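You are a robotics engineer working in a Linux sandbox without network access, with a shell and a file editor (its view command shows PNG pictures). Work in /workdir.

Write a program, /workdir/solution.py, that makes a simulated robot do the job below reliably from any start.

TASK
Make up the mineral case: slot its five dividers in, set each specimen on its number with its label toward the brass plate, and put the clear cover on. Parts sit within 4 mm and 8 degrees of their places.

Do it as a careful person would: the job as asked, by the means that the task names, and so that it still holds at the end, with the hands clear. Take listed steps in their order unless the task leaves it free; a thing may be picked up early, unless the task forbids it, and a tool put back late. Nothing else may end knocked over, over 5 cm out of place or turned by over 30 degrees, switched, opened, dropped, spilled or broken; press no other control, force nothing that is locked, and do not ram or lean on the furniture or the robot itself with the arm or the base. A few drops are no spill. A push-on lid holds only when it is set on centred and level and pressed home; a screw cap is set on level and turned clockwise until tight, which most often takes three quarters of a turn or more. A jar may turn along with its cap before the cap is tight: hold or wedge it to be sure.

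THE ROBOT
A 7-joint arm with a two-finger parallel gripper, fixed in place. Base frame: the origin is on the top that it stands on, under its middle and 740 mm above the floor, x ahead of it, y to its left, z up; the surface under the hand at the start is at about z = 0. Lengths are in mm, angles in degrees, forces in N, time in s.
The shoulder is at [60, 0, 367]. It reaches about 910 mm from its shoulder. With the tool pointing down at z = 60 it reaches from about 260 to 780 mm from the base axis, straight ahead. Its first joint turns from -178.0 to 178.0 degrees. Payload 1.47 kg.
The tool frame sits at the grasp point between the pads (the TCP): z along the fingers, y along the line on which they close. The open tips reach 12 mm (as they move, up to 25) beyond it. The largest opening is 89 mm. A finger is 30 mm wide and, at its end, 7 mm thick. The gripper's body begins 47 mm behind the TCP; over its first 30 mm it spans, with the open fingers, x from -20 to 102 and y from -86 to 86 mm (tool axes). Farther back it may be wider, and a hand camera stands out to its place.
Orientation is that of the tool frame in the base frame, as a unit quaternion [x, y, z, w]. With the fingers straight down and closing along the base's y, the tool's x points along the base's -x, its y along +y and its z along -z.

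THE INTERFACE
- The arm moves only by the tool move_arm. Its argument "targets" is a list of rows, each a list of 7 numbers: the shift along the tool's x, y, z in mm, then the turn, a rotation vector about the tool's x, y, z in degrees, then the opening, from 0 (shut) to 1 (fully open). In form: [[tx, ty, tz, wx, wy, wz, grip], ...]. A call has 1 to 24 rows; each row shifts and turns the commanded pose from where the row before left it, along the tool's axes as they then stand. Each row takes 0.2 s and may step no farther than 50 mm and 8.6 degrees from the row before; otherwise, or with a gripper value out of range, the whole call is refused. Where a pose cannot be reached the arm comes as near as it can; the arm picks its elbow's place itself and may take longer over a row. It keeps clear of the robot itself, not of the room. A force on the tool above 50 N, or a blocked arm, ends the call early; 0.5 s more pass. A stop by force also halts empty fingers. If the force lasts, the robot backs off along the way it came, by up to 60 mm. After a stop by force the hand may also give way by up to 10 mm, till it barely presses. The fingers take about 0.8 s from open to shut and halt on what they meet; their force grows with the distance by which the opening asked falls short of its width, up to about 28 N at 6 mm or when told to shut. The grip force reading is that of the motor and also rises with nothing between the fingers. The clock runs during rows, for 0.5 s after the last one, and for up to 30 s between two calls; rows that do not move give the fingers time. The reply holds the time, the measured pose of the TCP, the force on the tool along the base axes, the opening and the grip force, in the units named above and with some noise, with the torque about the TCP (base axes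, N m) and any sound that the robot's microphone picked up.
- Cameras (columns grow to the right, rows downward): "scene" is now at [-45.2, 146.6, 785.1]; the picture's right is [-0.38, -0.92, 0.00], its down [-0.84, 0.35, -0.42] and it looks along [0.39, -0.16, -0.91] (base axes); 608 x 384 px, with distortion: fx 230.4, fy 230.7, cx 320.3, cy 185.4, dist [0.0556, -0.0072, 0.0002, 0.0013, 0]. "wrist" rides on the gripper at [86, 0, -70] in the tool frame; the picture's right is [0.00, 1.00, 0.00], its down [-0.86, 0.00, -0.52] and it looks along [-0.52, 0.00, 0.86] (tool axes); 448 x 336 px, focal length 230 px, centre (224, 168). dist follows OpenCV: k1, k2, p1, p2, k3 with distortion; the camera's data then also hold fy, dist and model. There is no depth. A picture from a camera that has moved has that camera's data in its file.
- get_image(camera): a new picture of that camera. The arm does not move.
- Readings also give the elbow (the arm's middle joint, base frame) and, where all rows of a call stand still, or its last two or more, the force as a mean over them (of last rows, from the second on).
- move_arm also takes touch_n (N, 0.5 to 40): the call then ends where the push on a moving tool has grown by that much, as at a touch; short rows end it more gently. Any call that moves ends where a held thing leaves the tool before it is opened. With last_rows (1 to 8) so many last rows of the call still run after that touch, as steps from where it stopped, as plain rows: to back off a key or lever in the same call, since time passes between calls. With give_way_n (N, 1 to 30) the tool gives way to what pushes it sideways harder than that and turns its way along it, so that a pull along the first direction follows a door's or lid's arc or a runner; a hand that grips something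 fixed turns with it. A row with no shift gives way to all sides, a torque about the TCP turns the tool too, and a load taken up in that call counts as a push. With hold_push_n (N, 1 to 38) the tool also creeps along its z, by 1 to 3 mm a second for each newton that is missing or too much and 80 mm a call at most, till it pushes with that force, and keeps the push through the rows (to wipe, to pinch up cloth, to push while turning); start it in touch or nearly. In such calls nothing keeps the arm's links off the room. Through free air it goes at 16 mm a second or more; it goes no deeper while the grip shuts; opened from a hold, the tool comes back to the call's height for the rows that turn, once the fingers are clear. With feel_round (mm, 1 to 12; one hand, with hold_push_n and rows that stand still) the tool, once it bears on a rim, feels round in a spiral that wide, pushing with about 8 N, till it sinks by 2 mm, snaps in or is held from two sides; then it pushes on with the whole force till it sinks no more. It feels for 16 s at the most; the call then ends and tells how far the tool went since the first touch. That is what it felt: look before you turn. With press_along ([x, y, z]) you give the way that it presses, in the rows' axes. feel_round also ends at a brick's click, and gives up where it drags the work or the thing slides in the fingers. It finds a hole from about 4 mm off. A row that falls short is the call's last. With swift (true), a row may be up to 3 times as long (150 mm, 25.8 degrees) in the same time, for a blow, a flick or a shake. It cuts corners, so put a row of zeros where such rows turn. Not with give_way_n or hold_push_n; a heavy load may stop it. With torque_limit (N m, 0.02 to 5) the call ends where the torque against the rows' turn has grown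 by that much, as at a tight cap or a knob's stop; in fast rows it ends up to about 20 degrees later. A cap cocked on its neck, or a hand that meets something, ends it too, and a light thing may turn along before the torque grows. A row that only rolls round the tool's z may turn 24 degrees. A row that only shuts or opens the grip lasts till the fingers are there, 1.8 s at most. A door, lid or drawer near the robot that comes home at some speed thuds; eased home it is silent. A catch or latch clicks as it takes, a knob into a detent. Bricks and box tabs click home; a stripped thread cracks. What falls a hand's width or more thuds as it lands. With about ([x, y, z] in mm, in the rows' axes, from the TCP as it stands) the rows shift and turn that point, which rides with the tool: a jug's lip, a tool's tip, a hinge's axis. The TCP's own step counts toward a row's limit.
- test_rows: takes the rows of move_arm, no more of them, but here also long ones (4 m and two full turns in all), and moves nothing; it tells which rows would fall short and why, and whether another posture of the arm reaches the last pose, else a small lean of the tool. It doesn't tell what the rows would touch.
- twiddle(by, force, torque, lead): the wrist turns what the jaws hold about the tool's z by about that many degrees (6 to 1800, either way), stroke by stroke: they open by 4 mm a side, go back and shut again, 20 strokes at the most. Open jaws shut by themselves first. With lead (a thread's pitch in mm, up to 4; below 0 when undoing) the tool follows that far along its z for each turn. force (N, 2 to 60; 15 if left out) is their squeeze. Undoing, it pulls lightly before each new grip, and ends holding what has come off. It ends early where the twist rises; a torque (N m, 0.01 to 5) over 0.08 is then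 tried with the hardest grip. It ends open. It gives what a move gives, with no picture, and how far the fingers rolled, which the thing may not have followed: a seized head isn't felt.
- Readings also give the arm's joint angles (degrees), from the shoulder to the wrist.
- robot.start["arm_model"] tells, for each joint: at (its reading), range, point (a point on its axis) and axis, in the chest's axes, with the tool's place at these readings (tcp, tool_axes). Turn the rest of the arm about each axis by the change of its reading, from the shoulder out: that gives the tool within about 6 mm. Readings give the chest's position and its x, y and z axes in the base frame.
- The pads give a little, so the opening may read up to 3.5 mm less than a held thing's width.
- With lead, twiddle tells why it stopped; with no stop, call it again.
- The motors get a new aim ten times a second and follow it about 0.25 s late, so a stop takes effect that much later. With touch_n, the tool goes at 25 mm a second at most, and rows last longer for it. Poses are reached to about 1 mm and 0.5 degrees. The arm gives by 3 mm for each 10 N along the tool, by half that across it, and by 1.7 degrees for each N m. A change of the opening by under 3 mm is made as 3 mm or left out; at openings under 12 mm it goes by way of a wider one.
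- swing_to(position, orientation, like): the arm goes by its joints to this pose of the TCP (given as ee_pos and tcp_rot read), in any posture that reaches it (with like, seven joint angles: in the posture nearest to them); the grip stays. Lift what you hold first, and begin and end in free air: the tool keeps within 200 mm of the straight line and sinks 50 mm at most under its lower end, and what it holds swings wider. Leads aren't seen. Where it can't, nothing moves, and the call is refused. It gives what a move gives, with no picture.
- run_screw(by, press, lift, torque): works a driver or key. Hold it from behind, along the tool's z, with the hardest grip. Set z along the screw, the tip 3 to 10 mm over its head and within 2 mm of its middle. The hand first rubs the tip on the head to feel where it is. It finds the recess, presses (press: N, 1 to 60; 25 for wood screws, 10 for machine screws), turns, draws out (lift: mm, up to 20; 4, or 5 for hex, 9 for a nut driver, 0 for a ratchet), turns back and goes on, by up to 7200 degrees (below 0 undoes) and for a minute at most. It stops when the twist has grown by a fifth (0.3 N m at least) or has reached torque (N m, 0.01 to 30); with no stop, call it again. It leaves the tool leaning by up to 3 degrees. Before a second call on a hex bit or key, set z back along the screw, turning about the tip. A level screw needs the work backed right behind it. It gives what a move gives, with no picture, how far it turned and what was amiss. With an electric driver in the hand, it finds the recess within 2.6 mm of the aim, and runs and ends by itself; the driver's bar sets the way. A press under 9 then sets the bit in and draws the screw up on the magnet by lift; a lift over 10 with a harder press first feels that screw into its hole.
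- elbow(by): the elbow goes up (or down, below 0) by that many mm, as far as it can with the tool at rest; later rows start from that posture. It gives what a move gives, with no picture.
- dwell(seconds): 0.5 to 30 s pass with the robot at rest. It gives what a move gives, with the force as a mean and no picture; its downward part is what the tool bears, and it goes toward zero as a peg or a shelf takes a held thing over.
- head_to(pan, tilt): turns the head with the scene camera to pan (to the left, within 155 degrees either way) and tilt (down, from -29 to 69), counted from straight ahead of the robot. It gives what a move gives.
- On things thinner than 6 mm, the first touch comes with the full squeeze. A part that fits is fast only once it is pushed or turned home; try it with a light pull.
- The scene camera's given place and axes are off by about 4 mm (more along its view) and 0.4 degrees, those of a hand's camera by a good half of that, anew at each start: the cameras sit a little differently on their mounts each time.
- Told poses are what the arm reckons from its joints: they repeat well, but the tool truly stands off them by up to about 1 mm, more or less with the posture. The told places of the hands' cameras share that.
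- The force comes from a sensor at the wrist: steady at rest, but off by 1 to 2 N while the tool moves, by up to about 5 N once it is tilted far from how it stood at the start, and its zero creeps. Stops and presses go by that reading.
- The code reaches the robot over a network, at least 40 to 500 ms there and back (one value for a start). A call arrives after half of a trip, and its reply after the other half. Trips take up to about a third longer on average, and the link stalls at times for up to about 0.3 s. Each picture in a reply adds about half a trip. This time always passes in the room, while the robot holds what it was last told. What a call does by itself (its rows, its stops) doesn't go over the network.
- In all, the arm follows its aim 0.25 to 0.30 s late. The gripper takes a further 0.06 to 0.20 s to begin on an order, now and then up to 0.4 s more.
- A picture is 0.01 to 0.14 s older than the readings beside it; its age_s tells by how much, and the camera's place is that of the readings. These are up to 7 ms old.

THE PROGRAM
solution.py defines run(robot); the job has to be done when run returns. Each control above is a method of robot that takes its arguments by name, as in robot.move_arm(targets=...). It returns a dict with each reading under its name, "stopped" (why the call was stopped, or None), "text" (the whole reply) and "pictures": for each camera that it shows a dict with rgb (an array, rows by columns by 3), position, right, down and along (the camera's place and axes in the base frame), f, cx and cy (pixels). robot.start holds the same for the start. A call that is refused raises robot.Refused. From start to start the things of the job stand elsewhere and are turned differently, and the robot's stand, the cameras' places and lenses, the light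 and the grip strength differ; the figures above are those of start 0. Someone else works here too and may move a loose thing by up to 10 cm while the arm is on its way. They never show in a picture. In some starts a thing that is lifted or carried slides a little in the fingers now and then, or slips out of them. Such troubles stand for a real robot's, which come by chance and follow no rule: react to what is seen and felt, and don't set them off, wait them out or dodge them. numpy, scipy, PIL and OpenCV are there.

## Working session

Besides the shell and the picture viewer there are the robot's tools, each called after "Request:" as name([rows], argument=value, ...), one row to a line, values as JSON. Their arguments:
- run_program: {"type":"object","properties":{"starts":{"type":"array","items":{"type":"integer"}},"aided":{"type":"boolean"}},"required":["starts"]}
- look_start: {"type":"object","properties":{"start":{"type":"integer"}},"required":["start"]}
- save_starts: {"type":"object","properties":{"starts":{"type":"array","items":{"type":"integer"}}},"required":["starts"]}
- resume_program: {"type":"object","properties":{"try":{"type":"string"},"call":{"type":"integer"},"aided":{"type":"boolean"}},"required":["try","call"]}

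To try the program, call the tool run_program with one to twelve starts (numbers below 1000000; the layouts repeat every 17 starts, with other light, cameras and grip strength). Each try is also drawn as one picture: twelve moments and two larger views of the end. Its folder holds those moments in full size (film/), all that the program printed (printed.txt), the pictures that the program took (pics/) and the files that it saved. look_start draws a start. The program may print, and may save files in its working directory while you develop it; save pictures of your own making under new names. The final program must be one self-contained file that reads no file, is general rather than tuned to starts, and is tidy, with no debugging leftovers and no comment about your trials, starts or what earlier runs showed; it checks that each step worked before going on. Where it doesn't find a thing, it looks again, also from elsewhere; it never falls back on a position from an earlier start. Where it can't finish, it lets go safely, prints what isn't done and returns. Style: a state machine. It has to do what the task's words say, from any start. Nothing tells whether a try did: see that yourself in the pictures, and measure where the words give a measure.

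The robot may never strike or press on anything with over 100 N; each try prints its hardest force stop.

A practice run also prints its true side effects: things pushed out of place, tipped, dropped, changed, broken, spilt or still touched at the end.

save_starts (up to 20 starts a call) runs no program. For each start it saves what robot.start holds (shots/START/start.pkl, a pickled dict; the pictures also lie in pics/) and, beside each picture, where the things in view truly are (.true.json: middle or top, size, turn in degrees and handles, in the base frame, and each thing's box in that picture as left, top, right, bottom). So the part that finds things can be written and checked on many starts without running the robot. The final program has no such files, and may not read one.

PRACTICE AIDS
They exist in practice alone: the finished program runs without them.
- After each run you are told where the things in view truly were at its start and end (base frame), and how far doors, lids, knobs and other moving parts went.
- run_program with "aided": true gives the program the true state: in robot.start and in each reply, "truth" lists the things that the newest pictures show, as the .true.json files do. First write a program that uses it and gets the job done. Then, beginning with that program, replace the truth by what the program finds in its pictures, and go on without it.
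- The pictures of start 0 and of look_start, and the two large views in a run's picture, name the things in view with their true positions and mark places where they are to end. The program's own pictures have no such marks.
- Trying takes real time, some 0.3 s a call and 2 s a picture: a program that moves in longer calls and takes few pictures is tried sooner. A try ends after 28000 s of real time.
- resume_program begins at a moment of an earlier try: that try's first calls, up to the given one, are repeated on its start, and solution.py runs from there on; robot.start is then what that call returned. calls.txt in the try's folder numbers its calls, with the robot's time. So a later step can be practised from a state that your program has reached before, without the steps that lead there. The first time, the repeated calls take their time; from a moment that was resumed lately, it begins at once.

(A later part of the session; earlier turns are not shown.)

```bash
cd /workdir && cat src/p_job.py
```

```text
# ---------------------------------------------------------------- the job

ORDER = ('short', 'long', 'specimen', 'cover')
RIM = {'short': 13.0, 'long': 18.0, 'specimen': 18.0, 'cover': 13.0}     # heights over a seat at which a part may catch
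HOME = {'short': 7.5, 'long': 5.0, 'specimen': 10.5, 'cover': 4.5}       # ... and below which it is in
# Shifts along the pads' width and the closing line, and turns, that are tried one by one with a part that catches.
NUDGES = ((0, 0, 0), (1.2, 0, 0), (-1.2, 0, 0), (0, 1.1, 0), (0, -1.1, 0), (2.4, 0, 0), (-2.4, 0, 0),
          (0, 0, 1.6), (0, 0, -1.6), (1.4, 1.3, 0), (-1.4, -1.3, 0), (1.4, -1.3, 0), (-1.4, 1.3, 0),
          (3.6, 0, 0), (-3.6, 0, 0), (0, 2.3, 0), (0, -2.3, 0))
# How far a part may sway or slide in the fingers, or settle as they shut on it: along and about the pads' width,
# the closing line and the upright.
SWAY = {'short': (0.3, 0.4, 0.3, 0.4, 0.4, 0.4), 'long': (0.3, 0.4, 0.3, 0.4, 0.3, 0.3),
        'specimen': (0.3, 0.7, 0.3, 0.7, 0.6, 1.2), 'cover': (0.5, 0.5, 0.6, 0.5, 1.5, 1.5)}
SLIDE = {'short': (0.8, 0.4, 3, 0.5, 3, 0.5), 'long': (0.8, 0.4, 3, 0.5, 3, 0.5),
         'specimen': (0.8, 0.7, 2.5, 1.5, 3, 2), 'cover': (1, 0.7, 3, 1, 4, 4)}
SETTLE = {'short': (0.5, 1, 0.2, 0.2, 0.2, 2), 'long': (0.5, 1, 0.2, 0.2, 0.2, 1),
          'specimen': (1.5, 1.5, 0.5, 5, 1.5, 8), 'cover': (0.35, 1.5, 0.3, 0.3, 0.3, 1.5)}
MOST_SETBACKS, MOST_SEARCHES, MOST_FAILURES = 30, 2, 10


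class Job:
    """The state machine: each state is a method that returns the next one.

    survey_room -> survey_case -> search -> feel_table -> choose
    choose -> approach -> take -> carry -> aim -> set_down -> let_go -> choose     (once or twice for each part)
    choose -> review -> choose -> ... -> finish                                    (after each step of the job)
    choose -> shift_case -> choose                                                 (no room over the case)
    choose -> pick_up -> [tip_over] -> stand_up or drag -> recover                 (a part has fallen over)
    any setback -> recover -> [retrieve -> search] -> choose, or give_up -> report
    """

    def __init__(self, robot):
        self.arm = Arm(robot)
        self.scene = Scene(self.arm)
        self.room = self.scene.room
        self.state = self.survey_room
        self.part = self.plan = self.way = self.hover = None
        self.hold = self.gripped = self.held_gap = None     # the tool's pose in a held part's frame, now and at first
        self.hints, self.reviewed = [], set()
        self.setbacks = self.vain_searches = 0

    def run(self):
        while self.state is not None:
            log('STATE', self.state.__name__, self.part or '')
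            try:
                self.state = self.state()
            except (Setback, self.arm.robot.Refused, np.linalg.LinAlgError) as setback:
                log('SETBACK', setback, self.arm.T[:3, 3])
                print(f'Setback with {self.part}: {setback}' if self.part else f'Setback: {setback}')
                self.setbacks += 1
                if self.state == self.give_up:
                    self.state = self.report
                else:
                    self.state = self.recover if self.setbacks < MOST_SETBACKS else self.give_up

    def survey_room(self):
        self.scene.measure_room()
        return self.survey_case

    def survey_case(self):
        self.scene.measure_case()
        log('cal', self.arm.mount[:3, 3], self.scene.case[:3, 3], yaw_of(self.scene.case), '%.4f' % self.scene.scale)
        return self.search

    def search(self):
        """Looks for the parts that are not accounted for."""
        scene = self.scene
        scene.expect_anything(True)
        self.arm.open_to(FULL_OPENING)
        self.vain_searches += not scene.find_parts(self.hints)
        scene.expect_anything(False)
        log('  found again', not scene.missing(), scene.parts[-1], scene.parts[-1].T[:3, 3], err(scene.parts[-1]))
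        return self.choose if self.hints else self.feel_table

    def feel_table(self):
        """Touches a free spot of the table, whose height the pictures give less well."""
        arm, room = self.arm, self.room
        arm.open_to(18)
        for spot in free_spots(room, Part('specimen', None), self.scene.case)[:4]:
            options = []
            for yaw in range(0, 360, 45):
                T = pose(tool_down(yaw), spot + tip_reach(arm.gap) * UP)
                if all_clear(room, [raised(T, 60), raised(T, 12)], arm.gap, 8):
                    best = room.posture([raised(T, 60), T], arm.q)
                    options += [(*best, T)] if best else []
            _, q, T = min(options, key=lambda option: option[0], default=(0, None, None))
            if q is not None and arm.travel(room, q):
                touched = not arm.feel(raised(T, 6), 4) and arm.feel(raised(T, -6), 2.5, 1.0)
                felt = arm.T[2, 3] - tip_reach(arm.gap)
                log('felt', felt, 'seen', room.table, arm.force, arm.gap)
                arm.line(raised(T, 60))
                if touched and abs(felt - room.table) < 4 and self.scene.calibrate(self.scene.case, felt):
                    log('cal', self.arm.mount[:3, 3], self.scene.case[:3, 3], yaw_of(self.scene.case), '%.4f' % self.scene.scale)
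                    log_parts(self.scene)
                    break
        return self.choose

    def choose(self):
        """Picks the next part in the leaflet's order, and a plan for it."""
        scene, self.part = self.scene, None
        log_state(self)
        loose = [part for part in scene.parts if not part.seated and part.failures < MOST_FAILURES]
        for part in loose:
            if part.fallen:
                self.part, self.reviewed = part, set()
                return self.pick_up
        kind = next((kind for kind in ORDER if len(scene.seated(kind)) < WANTED[kind]), None)
        if kind not in HALF_LENGTH and kind not in self.reviewed:
            self.reviewed.add(kind)
            return self.review
        if kind is None:
            return self.finish
        if head_room(self.room, scene.case) < 5 and self.can_shift_case():
            return self.shift_case
        waiting = [part for part in loose if part.kind == kind]
        if not waiting:
            self.hints = [scene.case[:3, 3]]
            return self.retrieve if kind in scene.missing() and self.vain_searches < MOST_SEARCHES else self.give_up
        elbow_room = {number: PLATE.distance(seat[:3, 3]) for number, seat in scene.free_seats(kind).items()}
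        for part in waiting if kind == 'short' else ():
            part.number = min(elbow_room, key=elbow_room.get)
        for part in sorted(waiting, key=lambda part: (elbow_room[part.number], apart(part.T, scene.seat(part)))):
            plan = make_plan(self.room, part, scene.seat(part), self.arm.q)
            if plan is not None:
                self.part, self.plan = part, plan
                if plan.final:
                    plan.goal = inv(scene.case) @ plan.goal
                log('plan', part, self.plan.grip.place, self.plan.grip.lean, self.plan.grip.width, self.plan.cost, self.plan.final)
                return self.approach
        log('NO PLAN', [(str(part), part.T[:2, 3]) for part in waiting])
        if any(part.shunned for part in waiting):
            for part in waiting:
                part.shunned = []
            raise Setback('every grip has been tried')
        return self.shift_case if head_room(self.room, scene.case) < 60 and self.can_shift_case() else self.give_up

    def can_shift_case(self):
        scene = self.scene
        self.plan = plan_to_shift(self.room, scene.case, scene.case_origin, scene.seated(), self.arm.q)
        return self.plan is not None

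    def shift_case(self):
        """Draws the case a little way out from under the robot's plate."""
        arm, scene, plan = self.arm, self.scene, self.plan
        _, at, there, above = plan.take.poses
        arm.open_to(plan.grip.opening)
        if not arm.travel(self.room, plan.take.q):
            raise Setback('there is no way to the case')
        if not scene.follow_case(arm.picture()):
            scene.find_case()
            return self.choose
        if arm.feel(at, 4):
            raise Setback('the fingers met something')
        self.shut()
        arm.feel(there, 20, 3)
        log('NOTE shifted', arm.T[:3, 3] - at[:3, 3], arm.gap, arm.force, arm.stopped)
        scene.place_case(shifted(scene.case, (arm.T[:3, 3] - at[:3, 3]) * (1, 1, 0)))
        arm.open_to(plan.grip.opening)
        arm.line(raised(arm.T, above[2, 3] - arm.T[2, 3]))
        if not scene.follow_case(arm.picture()):
            scene.find_case()
        if apart(scene.case, plan.goal) > 5:
            raise Setback('the case has not come along')
        return self.choose

    def approach(self):
        """Brings the open fingers before the part, and makes sure of its place."""
        arm, scene, part = self.arm, self.scene, self.part
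        arm.open_to(self.plan.grip.opening)
        if not arm.travel(self.room, self.plan.take.q):
            part.shunned.append(self.plan.grip)
            log('no way to the stand-off')
            return self.choose
        fit = scene.fit(part, [arm.picture()], 2.0)
        log('  standoff', fit.quality, fit.count, fit.move, 'err', err(part, fit.T, True))
        if not fit.good:
            raise Setback('it is gone')
        self.way = [fit.T @ inv(part.T) @ T for T in self.plan.take.poses]
        scene.place(part, fit.T)
        return self.take

    def take(self):
        """Goes down round the part, shuts the fingers on it and lifts it."""
        arm, scene, part, grip = self.arm, self.scene, self.part, self.plan.grip
        before, at, *lift = self.way
        part.shunned.append(grip)
        if arm.feel(between(before, at, 0.8), 4) or arm.feel(at, 4):
            log('  touched on the way down', (inv(at) @ arm.T)[:3, 3], arm.force)
            raise Setback('the fingers met something')
        fit = scene.fit(part, [arm.picture()], 1.0)
        log('  between', fit.quality, fit.count, fit.move, 'err', err(part, fit.T, True))
        if fit.count >= 6 and fit.quality < 0.25:
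            raise Setback('it is not between the fingers')
        self.shut()
        if self.plan.final and part.failures < 2 and abs(arm.gap - grip.width * scene.scale) > 1.3:
            part.failures += 1
            raise Setback('it sits askew between the fingers')
        part.shunned.pop()
        picture = arm.picture()
        level = scene.fit(part, [picture], 1.0)
        turned = self.fit_held(part.T, picture, SETTLE)
        log('  on table', level.quality, level.count, level.move, 'turned', turned.quality, turned.move, 'err', err(part, level.T, True), 'or', err(part, turned.T, True))
        if max(level.quality, turned.quality) > 0.4:
            part.T = turned.T if turned.quality > level.quality + 0.16 or part.kind == 'cover' else level.T
        self.lift(lift)
        self.check_hold(arm.picture())
        return self.carry

    def shut(self):
        arm, width = self.arm, self.plan.grip.width
        arm.open_to(0)
        log('  closed', arm.gap, width, arm.force)
        if abs(arm.gap - width) > min(6, width / 2):
            raise Setback('the fingers have not shut on it')

    def lift(self, way):
        arm, part = self.arm, self.part
        self.hold = self.gripped = inv(part.T) @ arm.T
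        self.held_gap, self.scene.load = arm.gap, apply(inv(self.hold), part.outline())
        del self.room.things[part]
        for T in way:
            arm.line(T, 10)

    def holding(self):
        return self.hold is not None and abs(self.arm.gap - self.held_gap) < min(4.0, self.held_gap / 2)

    def fit_held(self, guess, picture, spread):
        tool, part = self.arm.T, self.part
        pinch = upright(*apply(tool, (0, 0, tip_reach(self.arm.gap) - 7)), closing_yaw(tool))
        return Fit(self.scene.shapes[part.kind], guess, [picture], spread[part.kind], pinch, self.scene.hiders(part))

    def check_hold(self, picture):
        """Makes sure that the part is still in the fingers, and notes it if it has slid there."""
        if not self.holding():
            raise Setback('it has left the fingers')
        part, tool = self.part, self.arm.T
        guess = tool @ inv(self.gripped)
        steady = self.fit_held(guess, picture, SWAY)
        turns = range(-48, 49, 6) if part.kind == 'cover' and steady.quality < 0.4 else [0]
        slid = max((self.fit_held(guess @ upright(0, 0, 0, turn), picture, SLIDE) for turn in turns),
                   key=lambda fit: fit.quality)
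        log('  hold', steady.quality, steady.count, steady.move, 'slid', slid.quality, slid.count, slid.move, 'gap', self.arm.gap, 'err', err(part, tool @ inv(self.gripped), True), 'then', err(part, steady.T, True), 'or', err(part, slid.T, True))
        if slid.quality > max(0.4, steady.quality + (0.08 if slid.move[2] < -1.5 else 0.18)):
            self.hold = self.gripped = inv(slid.T) @ tool
            log('  SLID', slid.move, err(part, slid.T, True))
        elif steady.quality > 0.4:
            self.hold = inv(steady.T) @ tool
        self.scene.load = apply(inv(self.hold), part.outline())

    def goal(self):
        """Where the held part is to go."""
        return self.scene.case @ self.plan.goal if self.plan.final else self.plan.goal

    def carry(self):
        """Brings the held part over its goal."""
        arm, scene, part, grip = self.arm, self.scene, self.part, self.plan.grip
        put = (reach_to_set(self.room, part, self.goal(), self.hold, grip, arm.q)
               or reach_to_set(self.room, part, self.goal(), grip.T, grip, arm.q))
        if put is None or not arm.travel(self.room, put.q, scene.load):
            log('no way to carry', put is None)
            return self.put_aside
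        self.hover = put.poses[0][2, 3]
        return self.aim

    def sight(self):
        """Checks the held part and the case in one picture; returns whether the case is where it was."""
        picture = self.arm.picture()
        self.check_hold(picture)
        return not self.plan.final or self.scene.follow_case(picture, self.part, self.arm.T @ inv(self.hold))

    def aim(self):
        """Makes sure of the goal from above it, and looks for the case if that has been moved."""
        if self.sight():
            return self.set_down
        self.scene.find_case()
        return self.carry

    def set_down(self):
        """Lowers the part by feel; where it catches on the way in, tries again a little to one side."""
        arm, part, plan = self.arm, self.part, self.plan
        rim = RIM[part.kind] if plan.final else 6
        bottom = plan.grip.early if plan.final and plan.grip.early else -2.5
        for *nudge, turn in NUDGES if plan.final else NUDGES[:1]:
            at = self.goal() @ upright(0, 0, 0, turn * TURN_DOUBT[part.kind])
            T = shifted(at @ self.hold, rot(2, closing_yaw(arm.T)) @ (*nudge, 0))
            arm.line(raised(T, arm.aim[2, 3] - T[2, 3]))
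            for height, force, step in ((rim + 5, 4, 4.0), (rim - 4, 3, 0.8), (bottom, 4, 1.5)):
                if arm.feel(raised(T, height), force, step):
                    break
            short = arm.T[2, 3] - T[2, 3]
            log('  down', nudge, (inv(self.goal()) @ arm.T @ inv(self.hold))[:3, 3], arm.force, arm.gap)
            if not self.holding():
                raise Setback('it has left the fingers')
            if short < HOME[part.kind]:
                return self.let_go
            log_picture(self, 'blocked')
            arm.line(raised(arm.T, max(rim - short, 0) + 22), 10)
            if not self.sight():
                self.rise()
                return self.aim
            if short > rim + 10 and any(nudge):
                break
        self.rise()
        log('it will not go in')
        if not plan.final:
            self.room.pegs += part.boxes(plan.goal)
        return self.put_aside

    def rise(self):
        self.arm.line(raised(self.arm.T, max(0, self.hover - self.arm.T[2, 3])))

    def put_aside(self):
        """Chooses a free place on the bench for the held part, to take it afresh from there."""
        part, plan = self.part, self.plan
        part.failures += 2
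        part.shunned.append(plan.grip)
        spot = next(resting_poses(self.room, part, self.hold, plan.grip, self.arm.T, self.arm.q), None)
        if spot is None or part.failures > 2 * MOST_FAILURES:
            return self.give_up
        plan.goal, plan.final = spot, False
        return self.carry

    def let_go(self):
        """Opens the fingers, rises, and checks that the part has stayed where it was put."""
        arm, scene, part, plan = self.arm, self.scene, self.part, self.plan
        arm.open_to(max(plan.grip.release, arm.gap + 5))
        self.hold = scene.load = None
        scene.place(part, self.goal())
        self.rise()
        picture = arm.picture()
        if plan.final:
            part.seated = True
            scene.follow_case(picture)
            return self.review if scene.in_seat(part, picture) is False else self.choose
        fit = scene.fit(part, [picture], 2.0)
        log('  staged', fit.quality, fit.count, fit.move, 'err', err(part, fit.T, True))
        if not fit.good:
            raise Setback('it does not stand where it was put')
        scene.place(part, fit.T)
        return self.choose

    def review(self):
        """Looks at the case from several sides until every part in it has been seen in its seat."""
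        scene, self.part = self.scene, None
        doubts = dict.fromkeys(scene.seated('cover') or scene.seated(), 0)
        for turn, leans in ((90, (25, 12, 38)), (270, (25, 12, 38)), (0, (25, 38)), (180, (25, 38)), (90, (0, -15))):
            yaws = yaw_of(scene.case) + turn + np.arange(-40, 41, 20)
            picture = scene.look(apply(scene.case, (0, 0, WALL_TOP)), 220, leans, yaws)
            if picture is not None and not scene.follow_case(picture):
                scene.find_case()
            elif picture is not None:
                seen = {part: scene.in_seat(part, picture) for part in doubts}
                doubts = {part: count + (seen[part] is False) for part, count in doubts.items() if not seen[part]}
            if not doubts:
                break
        amiss = [part for part, count in doubts.items() if count > 1]
        for part in amiss:
            log('NOT IN SEAT', part)
            scene.forget(part)
        if amiss:
            self.hints, self.reviewed = [part.T[:3, 3] for part in amiss], set()
            raise Setback('not everything is in its seat')
        return self.choose

    def recover(self):
        """After a setback: gets the hand clear and takes up the job again at the right point."""
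        arm, scene, part = self.arm, self.scene, self.part
        if self.holding():
            arm.line(raised(arm.T, max(0, self.room.table + CARRY_HEIGHT - part.lowest(arm.T @ inv(self.hold)))))
            return self.stand_up if part.fallen else self.carry
        if arm.grip == 0:
            arm.open_to(loosened(arm.gap))
        if part is not None:
            below = np.r_[arm.T[:2, 3], self.room.table]
            self.hints = list(np.linspace(below, part.T[:3, 3], int(apart(part.T, arm.T) / 200 + 1.5))[::-1])
            part.T = part.T if self.hold is None else pose(p=below)
            scene.forget(part)
        self.hold = scene.load = self.part = None
        arm.line(backed(arm.T, np.clip(self.room.table + 100 - arm.T[2, 3], 0, 70)))
        if scene.case is None:
            return self.survey_case if scene.room_pictures else self.survey_room
        return self.retrieve if scene.missing() else self.choose

    def retrieve(self):
        """Looks for lost parts where they were last known to be; after a search in vain, farther around too."""
        scene = self.scene
        scene.expect_anything(True)
        self.arm.open_to(FULL_OPENING)
        offsets = [(0, 0, 0)] + [(100, 0, 0), (0, 100, 0), (-100, 0, 0), (0, -100, 0)] * bool(self.vain_searches)
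        for part, spot in [(part, part.T[:3, 3]) for part in scene.lost]:
            for offset in offsets:
                if scene.retrieve(part, spot + offset):
                    break
        scene.expect_anything(False)
        return self.search if scene.missing() else self.choose

    def pick_up(self):
        """Takes hold of a fallen part and lifts it."""
        arm, part = self.arm, self.part
        part.failures += 1
        self.plan = plan_to_right(self.room, part, arm.q)
        if self.plan is None:
            return self.drag
        grip, (_, at, *lift) = self.plan.grip, self.plan.take.poses
        log('plan', part, 'RIGHT', grip.place, grip.lean, grip.width, tilt_of(self.plan.goal), self.plan.cost)
        part.shunned.append(grip)
        arm.open_to(grip.opening)
        if not arm.travel(self.room, self.plan.take.q):
            log('no way to the fallen part')
            return self.choose
        if not arm.feel(backed(at, 14), 3):
            arm.feel(backed(at, -3.5 * by_edges(part, grip)), 2.5, 1.0)
        log('  reached', (inv(at) @ arm.T)[:3, 3], arm.force, arm.stopped)
        if (inv(at) @ arm.T)[2, 3] < -3:
            raise Setback('the fingers met something')
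        self.shut()
        part.shunned.pop()
        self.lift(lift)
        return self.tip_over if by_edges(part, grip) and abs(grip.place[0]) <= 8 and grip.lean == 0 else self.stand_up

    def drag(self):
        """Draws a flat divider away from what leaves no room for a finger beside it."""
        arm, plan = self.arm, plan_to_drag(self.room, self.part, self.arm.q)
        arm.open_to(0)
        if plan is None or not arm.travel(self.room, plan.take.q):
            self.part.failures += 2
            raise Setback('there is no way to take hold of it')
        _, at, there, _ = plan.take.poses
        if not arm.feel(backed(at, 12), 3) and arm.feel(backed(at, -6), 2.5, 1.0):
            arm.go(shifted(arm.T, there[:3, 3] - at[:3, 3]), 2.0, 2.0, hold_push_n=4)
            log('NOTE dragged', arm.T[:3, 3] - at[:3, 3], arm.force)
        arm.line(raised(arm.T, STAND_OFF))
        return self.recover

    def tip_over(self):
        """Lets a divider that is held by its edges tip flat onto the lower finger, so as to hold it by its faces."""
        arm, part = self.arm, self.part
        choices = tipping_postures(self.room, part, self.hold, arm.q)[:12:3]
        if any(arm.travel(self.room, q, self.scene.load) for q in choices):
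            arm.open_to(DIVIDER_HEIGHT + 5)
            arm.wait(0.5)
            arm.open_to(0)
            log('NOTE tipped', arm.gap, arm.T[:3, 3])
            log_picture(self, 'tipped')
        if 1 < arm.gap < 6:
            self.plan.grip = Grip(self.plan.grip.place, 180 * (self.hold[0, 0] > 0), 0, 1, 2 * DIVIDER_HALF, 0)
            self.hold, self.held_gap = self.plan.grip.T, arm.gap
        return self.stand_up

    def stand_up(self):
        """Sets a fallen part down on a free spot, as upright as the grip allows, to look at it afresh there."""
        arm, scene, part, grip = self.arm, self.scene, self.part, self.plan.grip
        if not self.holding():
            raise Setback('it has left the fingers')
        for at in resting_poses(self.room, part, grip.T, grip, arm.T, arm.q):
            if arm.travel(self.room, reach_to_set(self.room, part, at, grip.T, grip, arm.q).q, scene.load):
                break
        else:
            return self.give_up
        above = arm.T
        if not arm.feel(raised(at @ grip.T, 12), 3):
            arm.feel(raised(at @ grip.T, -8), 2.5, 1.0)
        log('  stood', arm.T[2, 3] - (at @ grip.T)[2, 3], arm.force, arm.gap)
        if not self.holding():
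            raise Setback('it has left the fingers')
        for gap in (grip.release, 0, grip.release) if grip.width < 5 else (grip.width + 14,):
            arm.open_to(gap)
        part.T, self.hold, scene.load = at, None, None
        arm.line(backed(arm.T, 40), 10)
        arm.line(raised(arm.T, above[2, 3] + 30 - arm.T[2, 3]))
        return self.recover

    def finish(self):
        """Takes the hand well clear of the case."""
        self.scene.look(self.scene.case[:3, 3], 380)
        log('DONE', log_end(self.scene))
        print('The case is made up.')
        return None

    def give_up(self):
        """Sets down whatever is in the fingers, and takes the hand up."""
        arm, start = self.arm, self.arm.T
        if self.holding():
            arm.feel(raised(start, self.room.table - 3 - (start @ inv(self.hold))[2, 3]), 3)
        arm.open_to(arm.gap + 10)
        arm.line(raised(start, max(0, self.room.table + 100 - start[2, 3])))
        return self.report

    def report(self):
        """Says what is left to do."""
        left = {kind: WANTED[kind] - len(self.scene.seated(kind)) for kind in ORDER}
        names = {'short': 'short dividers', 'long': 'long divider', 'specimen': 'specimens', 'cover': 'cover'}
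        print('Not done:', ', '.join(f'{names[kind]} ({count} not in place)' for kind, count in left.items() if count)
              or 'the last check')
        return None


def run(robot):
    Job(robot).run()
```

```bash
cd /workdir && cat src/n_scene.py
```

```text
# ---------------------------------------------------------------- knowing where things are

WANTED = {'long': 1, 'specimen': 10, 'cover': 1, 'short': 4}
LEAST_SCORE = {'long': 0.55, 'specimen': 0.35, 'cover': 0.55, 'short': 0.47}
LEAST_QUALITY = {'long': 0.42, 'specimen': 0.4, 'cover': 0.38, 'short': 0.42, 'case': 0.35}
TURN_DOUBT = {'long': 0.4, 'specimen': 2.0, 'cover': 0.4, 'short': 0.8, 'case': 0.4}    # degrees to a millimetre


class Scene:
    """What is known of the room, the case and the parts, and the ways of looking for them."""

    def __init__(self, arm):
        self.arm = arm
        start = arm.robot.start['pictures']
        self.first_pictures = [Picture(start['scene']), Picture(start['wrist'], gap=arm.gap)]
        self.room = Room(find_bench(self.first_pictures)[1])
        self.expect_anything(True)
        self.scale, self.shapes = 1.0, make_shapes(1.0)
        self.case, self.case_origin, self.digits = None, None, []
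        self.room_pictures, self.case_pictures = [], []
        self.parts, self.lost = [], []
        self.overviews, self.proposals, self.rejected, self.tried = [], [], [], []
        self.load = None

    def expect_anything(self, unknown):
        """While parts are unaccounted for, the hand keeps above the height of the tallest."""
        self.room.things.pop('unknown', None)
        if unknown:
            self.room.things['unknown'] = [Box(self.room.bench, (-700, -500, -50), (700, 500, KNOB_TOP - 8))]

    def place(self, part, T):
        part.T = T
        self.room.things[part] = part.boxes()

    def forget(self, part):
        self.room.things.pop(part, None)
        if part in self.parts:
            self.parts.remove(part)
            self.lost.append(part)

    def seated(self, *kinds):
        return [part for part in self.parts if part.seated and part.kind in (kinds or WANTED)]

    def missing(self):
        return [kind for kind, count in WANTED.items() if sum(part.kind == kind for part in self.parts) < count]

    def seat(self, part):
        return self.case @ seat_in_case(part.kind, part.number, self.scale)

    def place_case(self, T):
        for part in self.parts:
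            if part.seated:
                self.place(part, T @ inv(self.case) @ part.T)
        self.case = T
        slabs = self.scale * np.array([slab(PLINTH, 0, FLOOR)] + wall_slabs())
        self.room.things['case'] = [Box(T, *bulk) for bulk in slabs]

    def hiders(self, *subjects):
        boxes = [PLATE, COLUMN, self.room.leaflet]
        for name, more in self.room.things.items():
            if name not in (*subjects, 'unknown') and getattr(name, 'kind', None) != 'cover':
                boxes += more
        return boxes

    def fit(self, part, pictures, doubt, guess=None):
        """Fits a part that stands level, within about doubt millimetres of where it is thought to be."""
        spread = (doubt, doubt, 0.25, 0, 0, doubt * TURN_DOUBT[part.kind])
        guess = part.T if guess is None else guess
        near = [box for box in self.hiders(part) if box.distance(guess[:3, 3]) < 200]
        fit = Fit(self.shapes[part.kind], guess, pictures, spread, hiders=near)
        fit.T = upright(*fit.T[:2, 3], guess[2, 3], yaw_of(fit.T))
        fit.good = fit.quality > LEAST_QUALITY[part.kind] and fit.count >= 14
        return fit

    def follow_case(self, picture, held=None, at=None):
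        """Corrects the case's pose by a picture; returns False if the picture shows that it is not there.

        held is a part in the hand, and at its pose.
        """
        dividers = self.seated(*HALF_LENGTH)
        veiled = any(part.kind == 'cover' and (part.seated or part is held) for part in self.parts)
        shape = case_shape(self.scale, self.digits, dividers, veiled)
        hiders = self.hiders('case', *dividers) + (held.boxes(at) if held and not veiled else [])
        near, far = (Fit(shape, self.case, [picture], (doubt, doubt, 0.15, 0, 0, 0.3 * doubt), hiders=hiders)
                     for doubt in (0.6, 4.0))
        log('  case', near.quality, near.count, near.move, 'far', far.quality, far.move, 'err', err_case(near.T))
        fit = far if far.quality > near.quality + 0.05 else near
        if fit.count < 25:
            return True
        if fit.quality > 0.4:
            self.place_case(upright(*fit.T[:2, 3], self.case[2, 3], yaw_of(fit.T)))
        return fit.quality > 0.4

    def find_case(self):
        """Looks for the case around where it was."""
        for distance in (300, 400, 480):
            picture = self.look(apply(self.case, (0, 0, FLOOR)), distance)
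            rough = picture and self.spot_case([picture])
            if rough is not None:
                self.place_case(rough)
                picture = self.look(apply(self.case, (0, 0, FLOOR)), 220)
                if picture is not None and self.follow_case(picture):
                    self.case_origin = self.case
                    return
        raise Setback('the case is gone')

    def in_seat(self, part, picture):
        """Whether a picture shows a part in its seat; None if it doesn't show enough of the seat."""
        shape = self.shapes['label' if part.kind == 'specimen' else part.kind]
        spread = (1.0, 1.0, 0.3, 0, 0, TURN_DOUBT[part.kind])
        fit = Fit(shape, self.seat(part), [picture], spread, hiders=self.hiders(part))
        named = clear_best(likeness(picture, fit.T, self.scale)) if part.kind == 'specimen' else None
        log('  seat', part, fit.quality, fit.count, fit.move, named, 'err', err(part, self.seat(part), True))
        if fit.count < 10:
            return None
        if fit.quality < 0.3 or np.abs(fit.move[:2]).max() > 3.3 or named not in (None, part.number):
            return False
        if part.kind == 'specimen' and named is None:
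            return False if fit.count > 16 and fit.quality < 0.7 else None
        return True

    def look(self, target, distance, leans=(25, 10, 40, -10), yaws=range(0, 360, 20)):
        """A picture of a point from about this distance; None if the hand can't get there."""
        for farther, tries in ((1, leans), (1.25, (25, 5, 45, -15, -35, 65))):
            views = viewpoints(self.room, np.asarray(target), distance * farther, self.arm.gap, tries, yaws, self.arm.q)
            for _, q in views[:2] + views[2:14:3]:
                if self.arm.travel(self.room, q, self.load):
                    return self.arm.picture()
        return None

    def look_around(self, target, distance, count):
        """Pictures of a point from up to this many directions that lie well apart."""
        target, pictures, leans, yaws = np.asarray(target), [], (5, 25, 45, -15), range(0, 360, 30)
        views = viewpoints(self.room, target, distance, self.arm.gap, leans, yaws, self.arm.q)
        if len(views) < 2 * count:
            views += viewpoints(self.room, target, 1.3 * distance, self.arm.gap, (*leans, 65, -35), yaws, self.arm.q)

        def merit(view):
            cost, q = view
            sight = unit((tool_pose(q) @ CAMERA_IN_TOOL)[:3, 3] - target)
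            novelty = min([np.linalg.norm(sight - unit(picture.eye - target)) for picture in pictures] + [0.55])
            return 20 * novelty - cost / 2 - np.abs(q - self.arm.q).max() / 100

        while views and len(pictures) < count:
            views.sort(key=merit)
            if self.arm.travel(self.room, views.pop()[1], self.load):
                pictures.append(self.arm.picture())
        return pictures

    def overview(self, target, distance):
        picture = self.look(target, distance)
        if picture is not None:
            self.overviews.append(picture)
        return picture

    def measure_room(self):
        """Finds the bench with its walls and the leaflet, from the middle outward."""
        room, self.overviews = self.room, []
        self.overview(apply(room.bench, (0, -20, 0)), 470)
        room.bench = find_bench(self.first_pictures + self.overviews)[1]
        fit_room(room, self.overviews or self.first_pictures)
        room.slack = 25.0
        for side in (-330, 330):
            self.overview(apply(room.bench, (side, -10, 0)), 470)
        if not self.overviews or fit_room(room, self.overviews) < 0.17:
            self.first_pictures += self.overviews + [self.arm.head_picture(pan) for pan in (-60, 0, 60)]
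            room.bench, room.slack = find_bench(self.first_pictures)[1], 45.0
            raise Setback('the mat is not where it seemed to be')
        room.slack, self.room_pictures = 0.0, self.overviews[:]
        self.expect_anything(True)

    def spot_case(self, pictures):
        """The case's rough pose in any of these pictures, or None."""
        fits = []
        for picture in pictures:
            for _, T in candidates('case', self.room, picture)[:2]:
                for guess in [T @ upright(0, shift, 0, other_way) for other_way in (0, 180) for shift in (-6, 6)]:
                    if self.case is None or abs(wrap(yaw_of(guess) - yaw_of(self.case))) < 90:
                        fit = Fit(self.shapes['case'], guess, [picture], (4, 4, 0, 0, 0, 1.5), hiders=(PLATE, COLUMN))
                        digits = len(digit_spots(picture, fit.T)) if fit.quality > 0.3 else 0
                        fits.append((fit.quality * min(1, fit.count / 60) + digits / 40, fit.T))
        score, T = max(fits, key=lambda fit: fit[0], default=(0, None))
        return T if score > LEAST_QUALITY['case'] else None

    def measure_case(self):
        """Looks at the empty case from all sides, which also tells how the camera sits on the hand."""
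        rough = self.spot_case(self.overviews)
        while rough is None and (target := self.least_seen(330)) is not None:
            rough = self.spot_case(filter(None, [self.overview(target, 330)]))
        self.case_pictures, self.tried = [], []
        if rough is None:
            raise Setback('the case is not to be seen')
        middle, heading = apply(rough, (0, 0, FLOOR)), yaw_of(rough)
        for turn, distance, leans in ((90, 200, (0, 12, -15)), (0, 240, (28, 15, 40)), (270, 200, (28, 12, 40)),
                                      (180, 240, (0, 15, -15))):
            picture = self.look(middle, distance, leans, heading + turn + np.array([0, -20, 20, -40, 40]))
            if picture is not None:
                self.case_pictures.append(picture)
        if not (self.case_pictures and len(digit_spots(self.case_pictures[-1], rough)) > 2 and self.calibrate(rough)):
            self.overviews = []
            self.overview(middle, 400)
            raise Setback('the numbers in the case are not clear')

    def calibrate(self, rough, table=None):
        """Sets the camera's seat, the table's height and all that depends on them; returns whether that worked."""
        found = calibrate(self.case_pictures + self.room_pictures, rough, table)
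        if found is None or found[3] > 0.2:
            return False
        self.arm.mount, self.case_origin, self.scale, _ = found
        close_views = [picture for part in self.parts for picture in part.pictures]
        for picture in self.room_pictures + self.case_pictures + self.overviews + close_views:
            picture.mount = self.arm.mount
        self.room.bench[2, 3] = self.case_origin[2, 3]
        fit_room(self.room, self.room_pictures)
        self.room.set_pegs()
        self.shapes = make_shapes(self.scale)
        self.digits = digit_outlines(self.case_pictures, self.case_origin, self.scale)
        self.place_case(self.case_origin)
        for part in self.parts:
            part.T[2, 3] = self.room.table
            self.place(part, self.fit(part, part.pictures, 1.0).T)
        return True

    def is_taken(self, part):
        """Whether a part would stand inside the case or another part."""
        length, width = np.maximum(2 * np.array(part.slabs()[0][1][:2]) - 7, 1)
        points = plane_grid(raised(part.T, 3), length, width, 4)
        boxes = [boxes[0] for name, boxes in self.room.things.items() if name not in (part, 'unknown')]
        inside = np.array([box.distance(points) < 1.5 for box in boxes]).any(0)
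        return inside.mean() > (0.3 if part.kind in HALF_LENGTH else 0.02) or not self.room.on_bench(part.T[:3, 3], 5)

    def propose(self, picture):
        """Notes the places where a picture seems to show parts of the kinds that are missing."""
        for kind in self.missing():
            for score, T in candidates(kind, self.room, picture)[:25]:
                part = Part(kind, T)
                if score < LEAST_SCORE[kind] or (kind != 'cover' and self.is_taken(part)):
                    continue
                guesses = [T @ upright(0, 0, 0, yaw) for yaw in range(0, 180, 4)] if kind == 'cover' else [T]
                if kind == 'specimen':
                    guesses.append(T @ upright(0, 2 * LABEL_Y, 0, 180))
                fit = max((self.fit(part, [picture], 4 if kind == 'cover' else 2.5, guess) for guess in guesses),
                          key=lambda fit: fit.quality * min(1, fit.count / 45))
                if fit.quality > LEAST_QUALITY[kind] - 0.06:
                    part.T = fit.T
                    self.proposals.append((score + fit.quality, part))

    def next_proposal(self):
        """The most likely of the noted places that is still of interest, or None."""
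        missing = self.missing()
        self.proposals = [(merit, part) for merit, part in self.proposals
                          if part.kind in missing and not self.is_taken(part)
                          and not any(kind == part.kind and apart(T, part.T) < 5 for kind, T in self.rejected)]
        if not self.proposals:
            return None
        kind = min((part.kind for _, part in self.proposals), key=missing.index)
        least = min(max(merit for merit, part in self.proposals if part.kind == kind), 1.35) - 0.2
        likely = [(merit, part) for merit, part in self.proposals if part.kind == kind and merit > least]
        _, nearest = min(likely, key=lambda proposal: apart(proposal[1].T, self.arm.T))
        _, chosen = max((proposal for proposal in likely if apart(proposal[1].T, nearest.T) < 45), key=lambda p: p[0])
        self.proposals = [(merit, part) for merit, part in self.proposals if part is not chosen]
        return chosen

    def close_view(self, part, attempt):
        heading, sideways = yaw_of(part.T), np.array([0, 15, -15, 30, -30, 180, 195, 165, 210, 150])
        if part.kind == 'specimen':
            leans = ((25, 12, 38), (12, 0, 38), (38, 0, -15))[attempt % 3]
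            label = apply(part.T, (0, -6, BASE_HEIGHT))
            yaws = range(0, 360, 20) if attempt == 0 else heading + 90 + np.arange(-80, 81, 20)
            return self.look(label, 185, leans, yaws)
        distance = {'short': 190, 'long': 215, 'cover': 235}[part.kind]
        leans = ((25, 12, 38), (8, 38, -8))[attempt % 2]
        top = apply(part.T, (0, 0, part.slabs()[0][1][2]))
        picture = self.look(top, distance, leans, heading + 90 + sideways + 40 * (attempt % 2))
        return picture or self.look(top, distance + 50, leans)

    def fit_any_way_round(self, part, picture):
        """Fits a part in a close view; a specimen in each way that it may be turned, keeping the most convincing."""
        turns = [upright(0, 0, 0, yaw) for yaw in range(0, 360, 90)] + [upright(0, 2 * LABEL_Y, 0, 180)]
        if part.kind != 'specimen':
            return self.fit(part, [picture], 3.0)
        fits = [self.fit(part, [picture], 3.0, part.T @ turn) for turn in turns]
        return max(fits, key=lambda fit: fit.quality + (clear_best(likeness(picture, fit.T, self.scale)) is not None))

    def inspect(self, part):
        """Looks closely at a part until its label is read or two views agree on it; returns whether it is there."""
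        part.pictures, doubts, scores = [], 0, 0
        for attempt in range(4):
            picture = self.close_view(part, attempt)
            fit = picture and self.fit_any_way_round(part, picture)
            good = fit and fit.good
            if not good or (part.kind in HALF_LENGTH and not ends_sharply(picture, part.kind, fit.T, self.scale)):
                doubts += 1
                if doubts > 1 + len(part.pictures) or (fit and fit.count > 20 and fit.quality < 0.25):
                    return False
                continue
            if apart(fit.T, part.T) > 4 or abs(wrap(yaw_of(fit.T) - yaw_of(part.T))) > 45:
                part.pictures, scores = [], 0
            part.pictures.append(picture)
            part.T = self.fit(part, part.pictures, 1.0, fit.T).T
            if self.is_taken(part):
                return False
            if part.kind == 'specimen':
                seen = likeness(picture, fit.T, self.scale)
                part.number, scores = clear_best(seen), scores + seen
                if part.number is not None:
                    return True
            elif len(part.pictures) > 1:
                return True
        unclaimed = set(range(len(MINERALS))) - {other.number for other in self.parts if other.kind == 'specimen'}
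        if part.kind == 'specimen' and len(part.pictures) > 1 and len(unclaimed) == 1:
            part.number = unclaimed.pop()
            return scores[part.number] >= max(scores.max() - 0.2, 0.36 * len(part.pictures))
        return False

    def admit(self, part):
        """Takes an inspected part into the list, in place of an older record of the same one."""
        for other in self.parts[:]:
            if other.kind == part.kind != 'short' and other.number == part.number:
                self.forget(other)
        records = [other for other in self.lost
                   if other.kind == part.kind and (part.kind == 'short' or other.number == part.number)]
        if records:
            record = min(records, key=lambda other: apart(other.T, part.T))
            part.failures, part.shunned = record.failures, record.shunned
            self.lost.remove(record)
        self.parts.append(part)
        self.place(part, part.T)

    def free_seats(self, kind):
        """The poses of the empty seats for a kind of part, by number."""
        numbers = set(range(WANTED[kind])) - {part.number for part in self.seated(kind)}
        return {number: self.case @ seat_in_case(kind, number, self.scale) for number in sorted(numbers)}

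    def retrieve(self, part, spot):
        """Looks around a spot for a lost part, in whatever way it lies; returns whether it is there."""
        extra = {'long': 40, 'cover': 70}.get(part.kind, 0)
        target = np.r_[spot[:2], self.room.table + BASE_HEIGHT]
        pictures = self.look_around(target, 260 + extra, 4)
        if apart(self.case, pose(p=target)) < 200 and not any(self.follow_case(picture) for picture in pictures):
            self.find_case()
        kinds = [StraySearch] + [LabelSearch] * (part.kind == 'specimen')
        searches = ([CoverSearch(self.room, target, self.shapes['cover'])] if part.kind == 'cover'
                    else [kind(self.room, part, target, self.hiders(), self.scale) for kind in kinds])
        seats = self.free_seats(part.kind)
        finds = [(*search.best_fit(search.rough_poses(pictures)[:36] + list(seats.values()), pictures), search)
                 for search in searches if pictures]
        merit, T, search = max(finds, key=lambda find: find[0], default=(0, None, None))
        if merit > 0.65:
            merit, T = search.best_fit([T], pictures + self.look_around(apply(T, search.middle), 190 + extra, 3))
        log('NOTE stray', part, merit, T is not None and (T[:3, 3], round(tilt_of(T)), err(part, T, True)))
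        if merit < 0.8:
            return False
        part.T, part.seated, part.fallen = T, False, False
        for number, seat in seats.items():
            belongs = part.kind == 'short' or number == part.number
            if belongs and any(lies_at(T, way) for way in turned_seats(part, seat)):
                part.T, part.number, part.seated = seat, number, True
        if not part.seated:
            other_way_up = part.kind in HALF_LENGTH and T[2, 2] < -0.9
            part.T, number = upright(*apply(T, search.middle)[:2], self.room.table, heading_of(T)), part.number
            if not ((other_way_up or lies_at(T, part.T)) and self.inspect(part)):
                part.number, part.fallen = number, True
                part.T = raised(T, max(0, self.room.table - part.lowest(T)))
        self.admit(part)
        return True

    def least_seen(self, distance):
        """The middle of the largest stretch of bench that no overview has shown well; None if none is left."""
        grid = plane_grid(raised(self.room.bench, BASE_HEIGHT), 1200, 860, 20)
        unseen = self.room.on_bench(grid, 22) & (np.linalg.norm(grid - SHOULDER, axis=-1) < 1000)
        unseen &= PLATE.distance(grid + 70 * UP) > 0
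        for picture in self.overviews:
            ray = picture.eye - grid
            near = (np.linalg.norm(ray, axis=-1) < 1.25 * distance) & (unit(ray)[..., 2] > 0.72)
            unseen &= ~ndimage.binary_erosion(picture.covers(grid, self.room) & near, np.ones((3, 3)), border_value=1)
        for target in self.tried:
            unseen &= np.linalg.norm(grid - target, axis=-1) > 70
        if unseen.sum() < 3:
            return None
        density = ndimage.gaussian_filter(unseen.astype(float), distance / 90, mode='constant') * unseen
        self.tried.append(grid[np.unravel_index(np.argmax(density), density.shape)])
        return self.tried[-1]

    def find_parts(self, hints=()):
        """Looks over the bench, again and from nearer, until every part is found; returns whether all are.

        hints are the places to begin with, the likeliest last.
        """
        if hints:
            self.overviews, self.proposals, self.rejected = [], [], []
        fresh, hints, self.tried = self.overviews[:], list(hints), []
        for distance in (470, 330, 250):
            while True:
                for picture in fresh:
                    self.propose(picture)
                while (part := self.next_proposal()) is not None:
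                    guess = part.T
                    if self.inspect(part):
                        self.admit(part)
                    else:
                        self.rejected.append((part.kind, guess))
                        log('rejected', part.kind, guess[:3, 3])
                if not self.missing():
                    return True
                target, farthest = (hints.pop(), 330) if hints else (self.least_seen(distance), distance)
                if target is None:
                    break
                log('overview', farthest, target, self.missing())
                fresh = list(filter(None, [self.overview(target, farthest)]))
            fresh, self.tried, self.rejected = [], [], []
        return False
```

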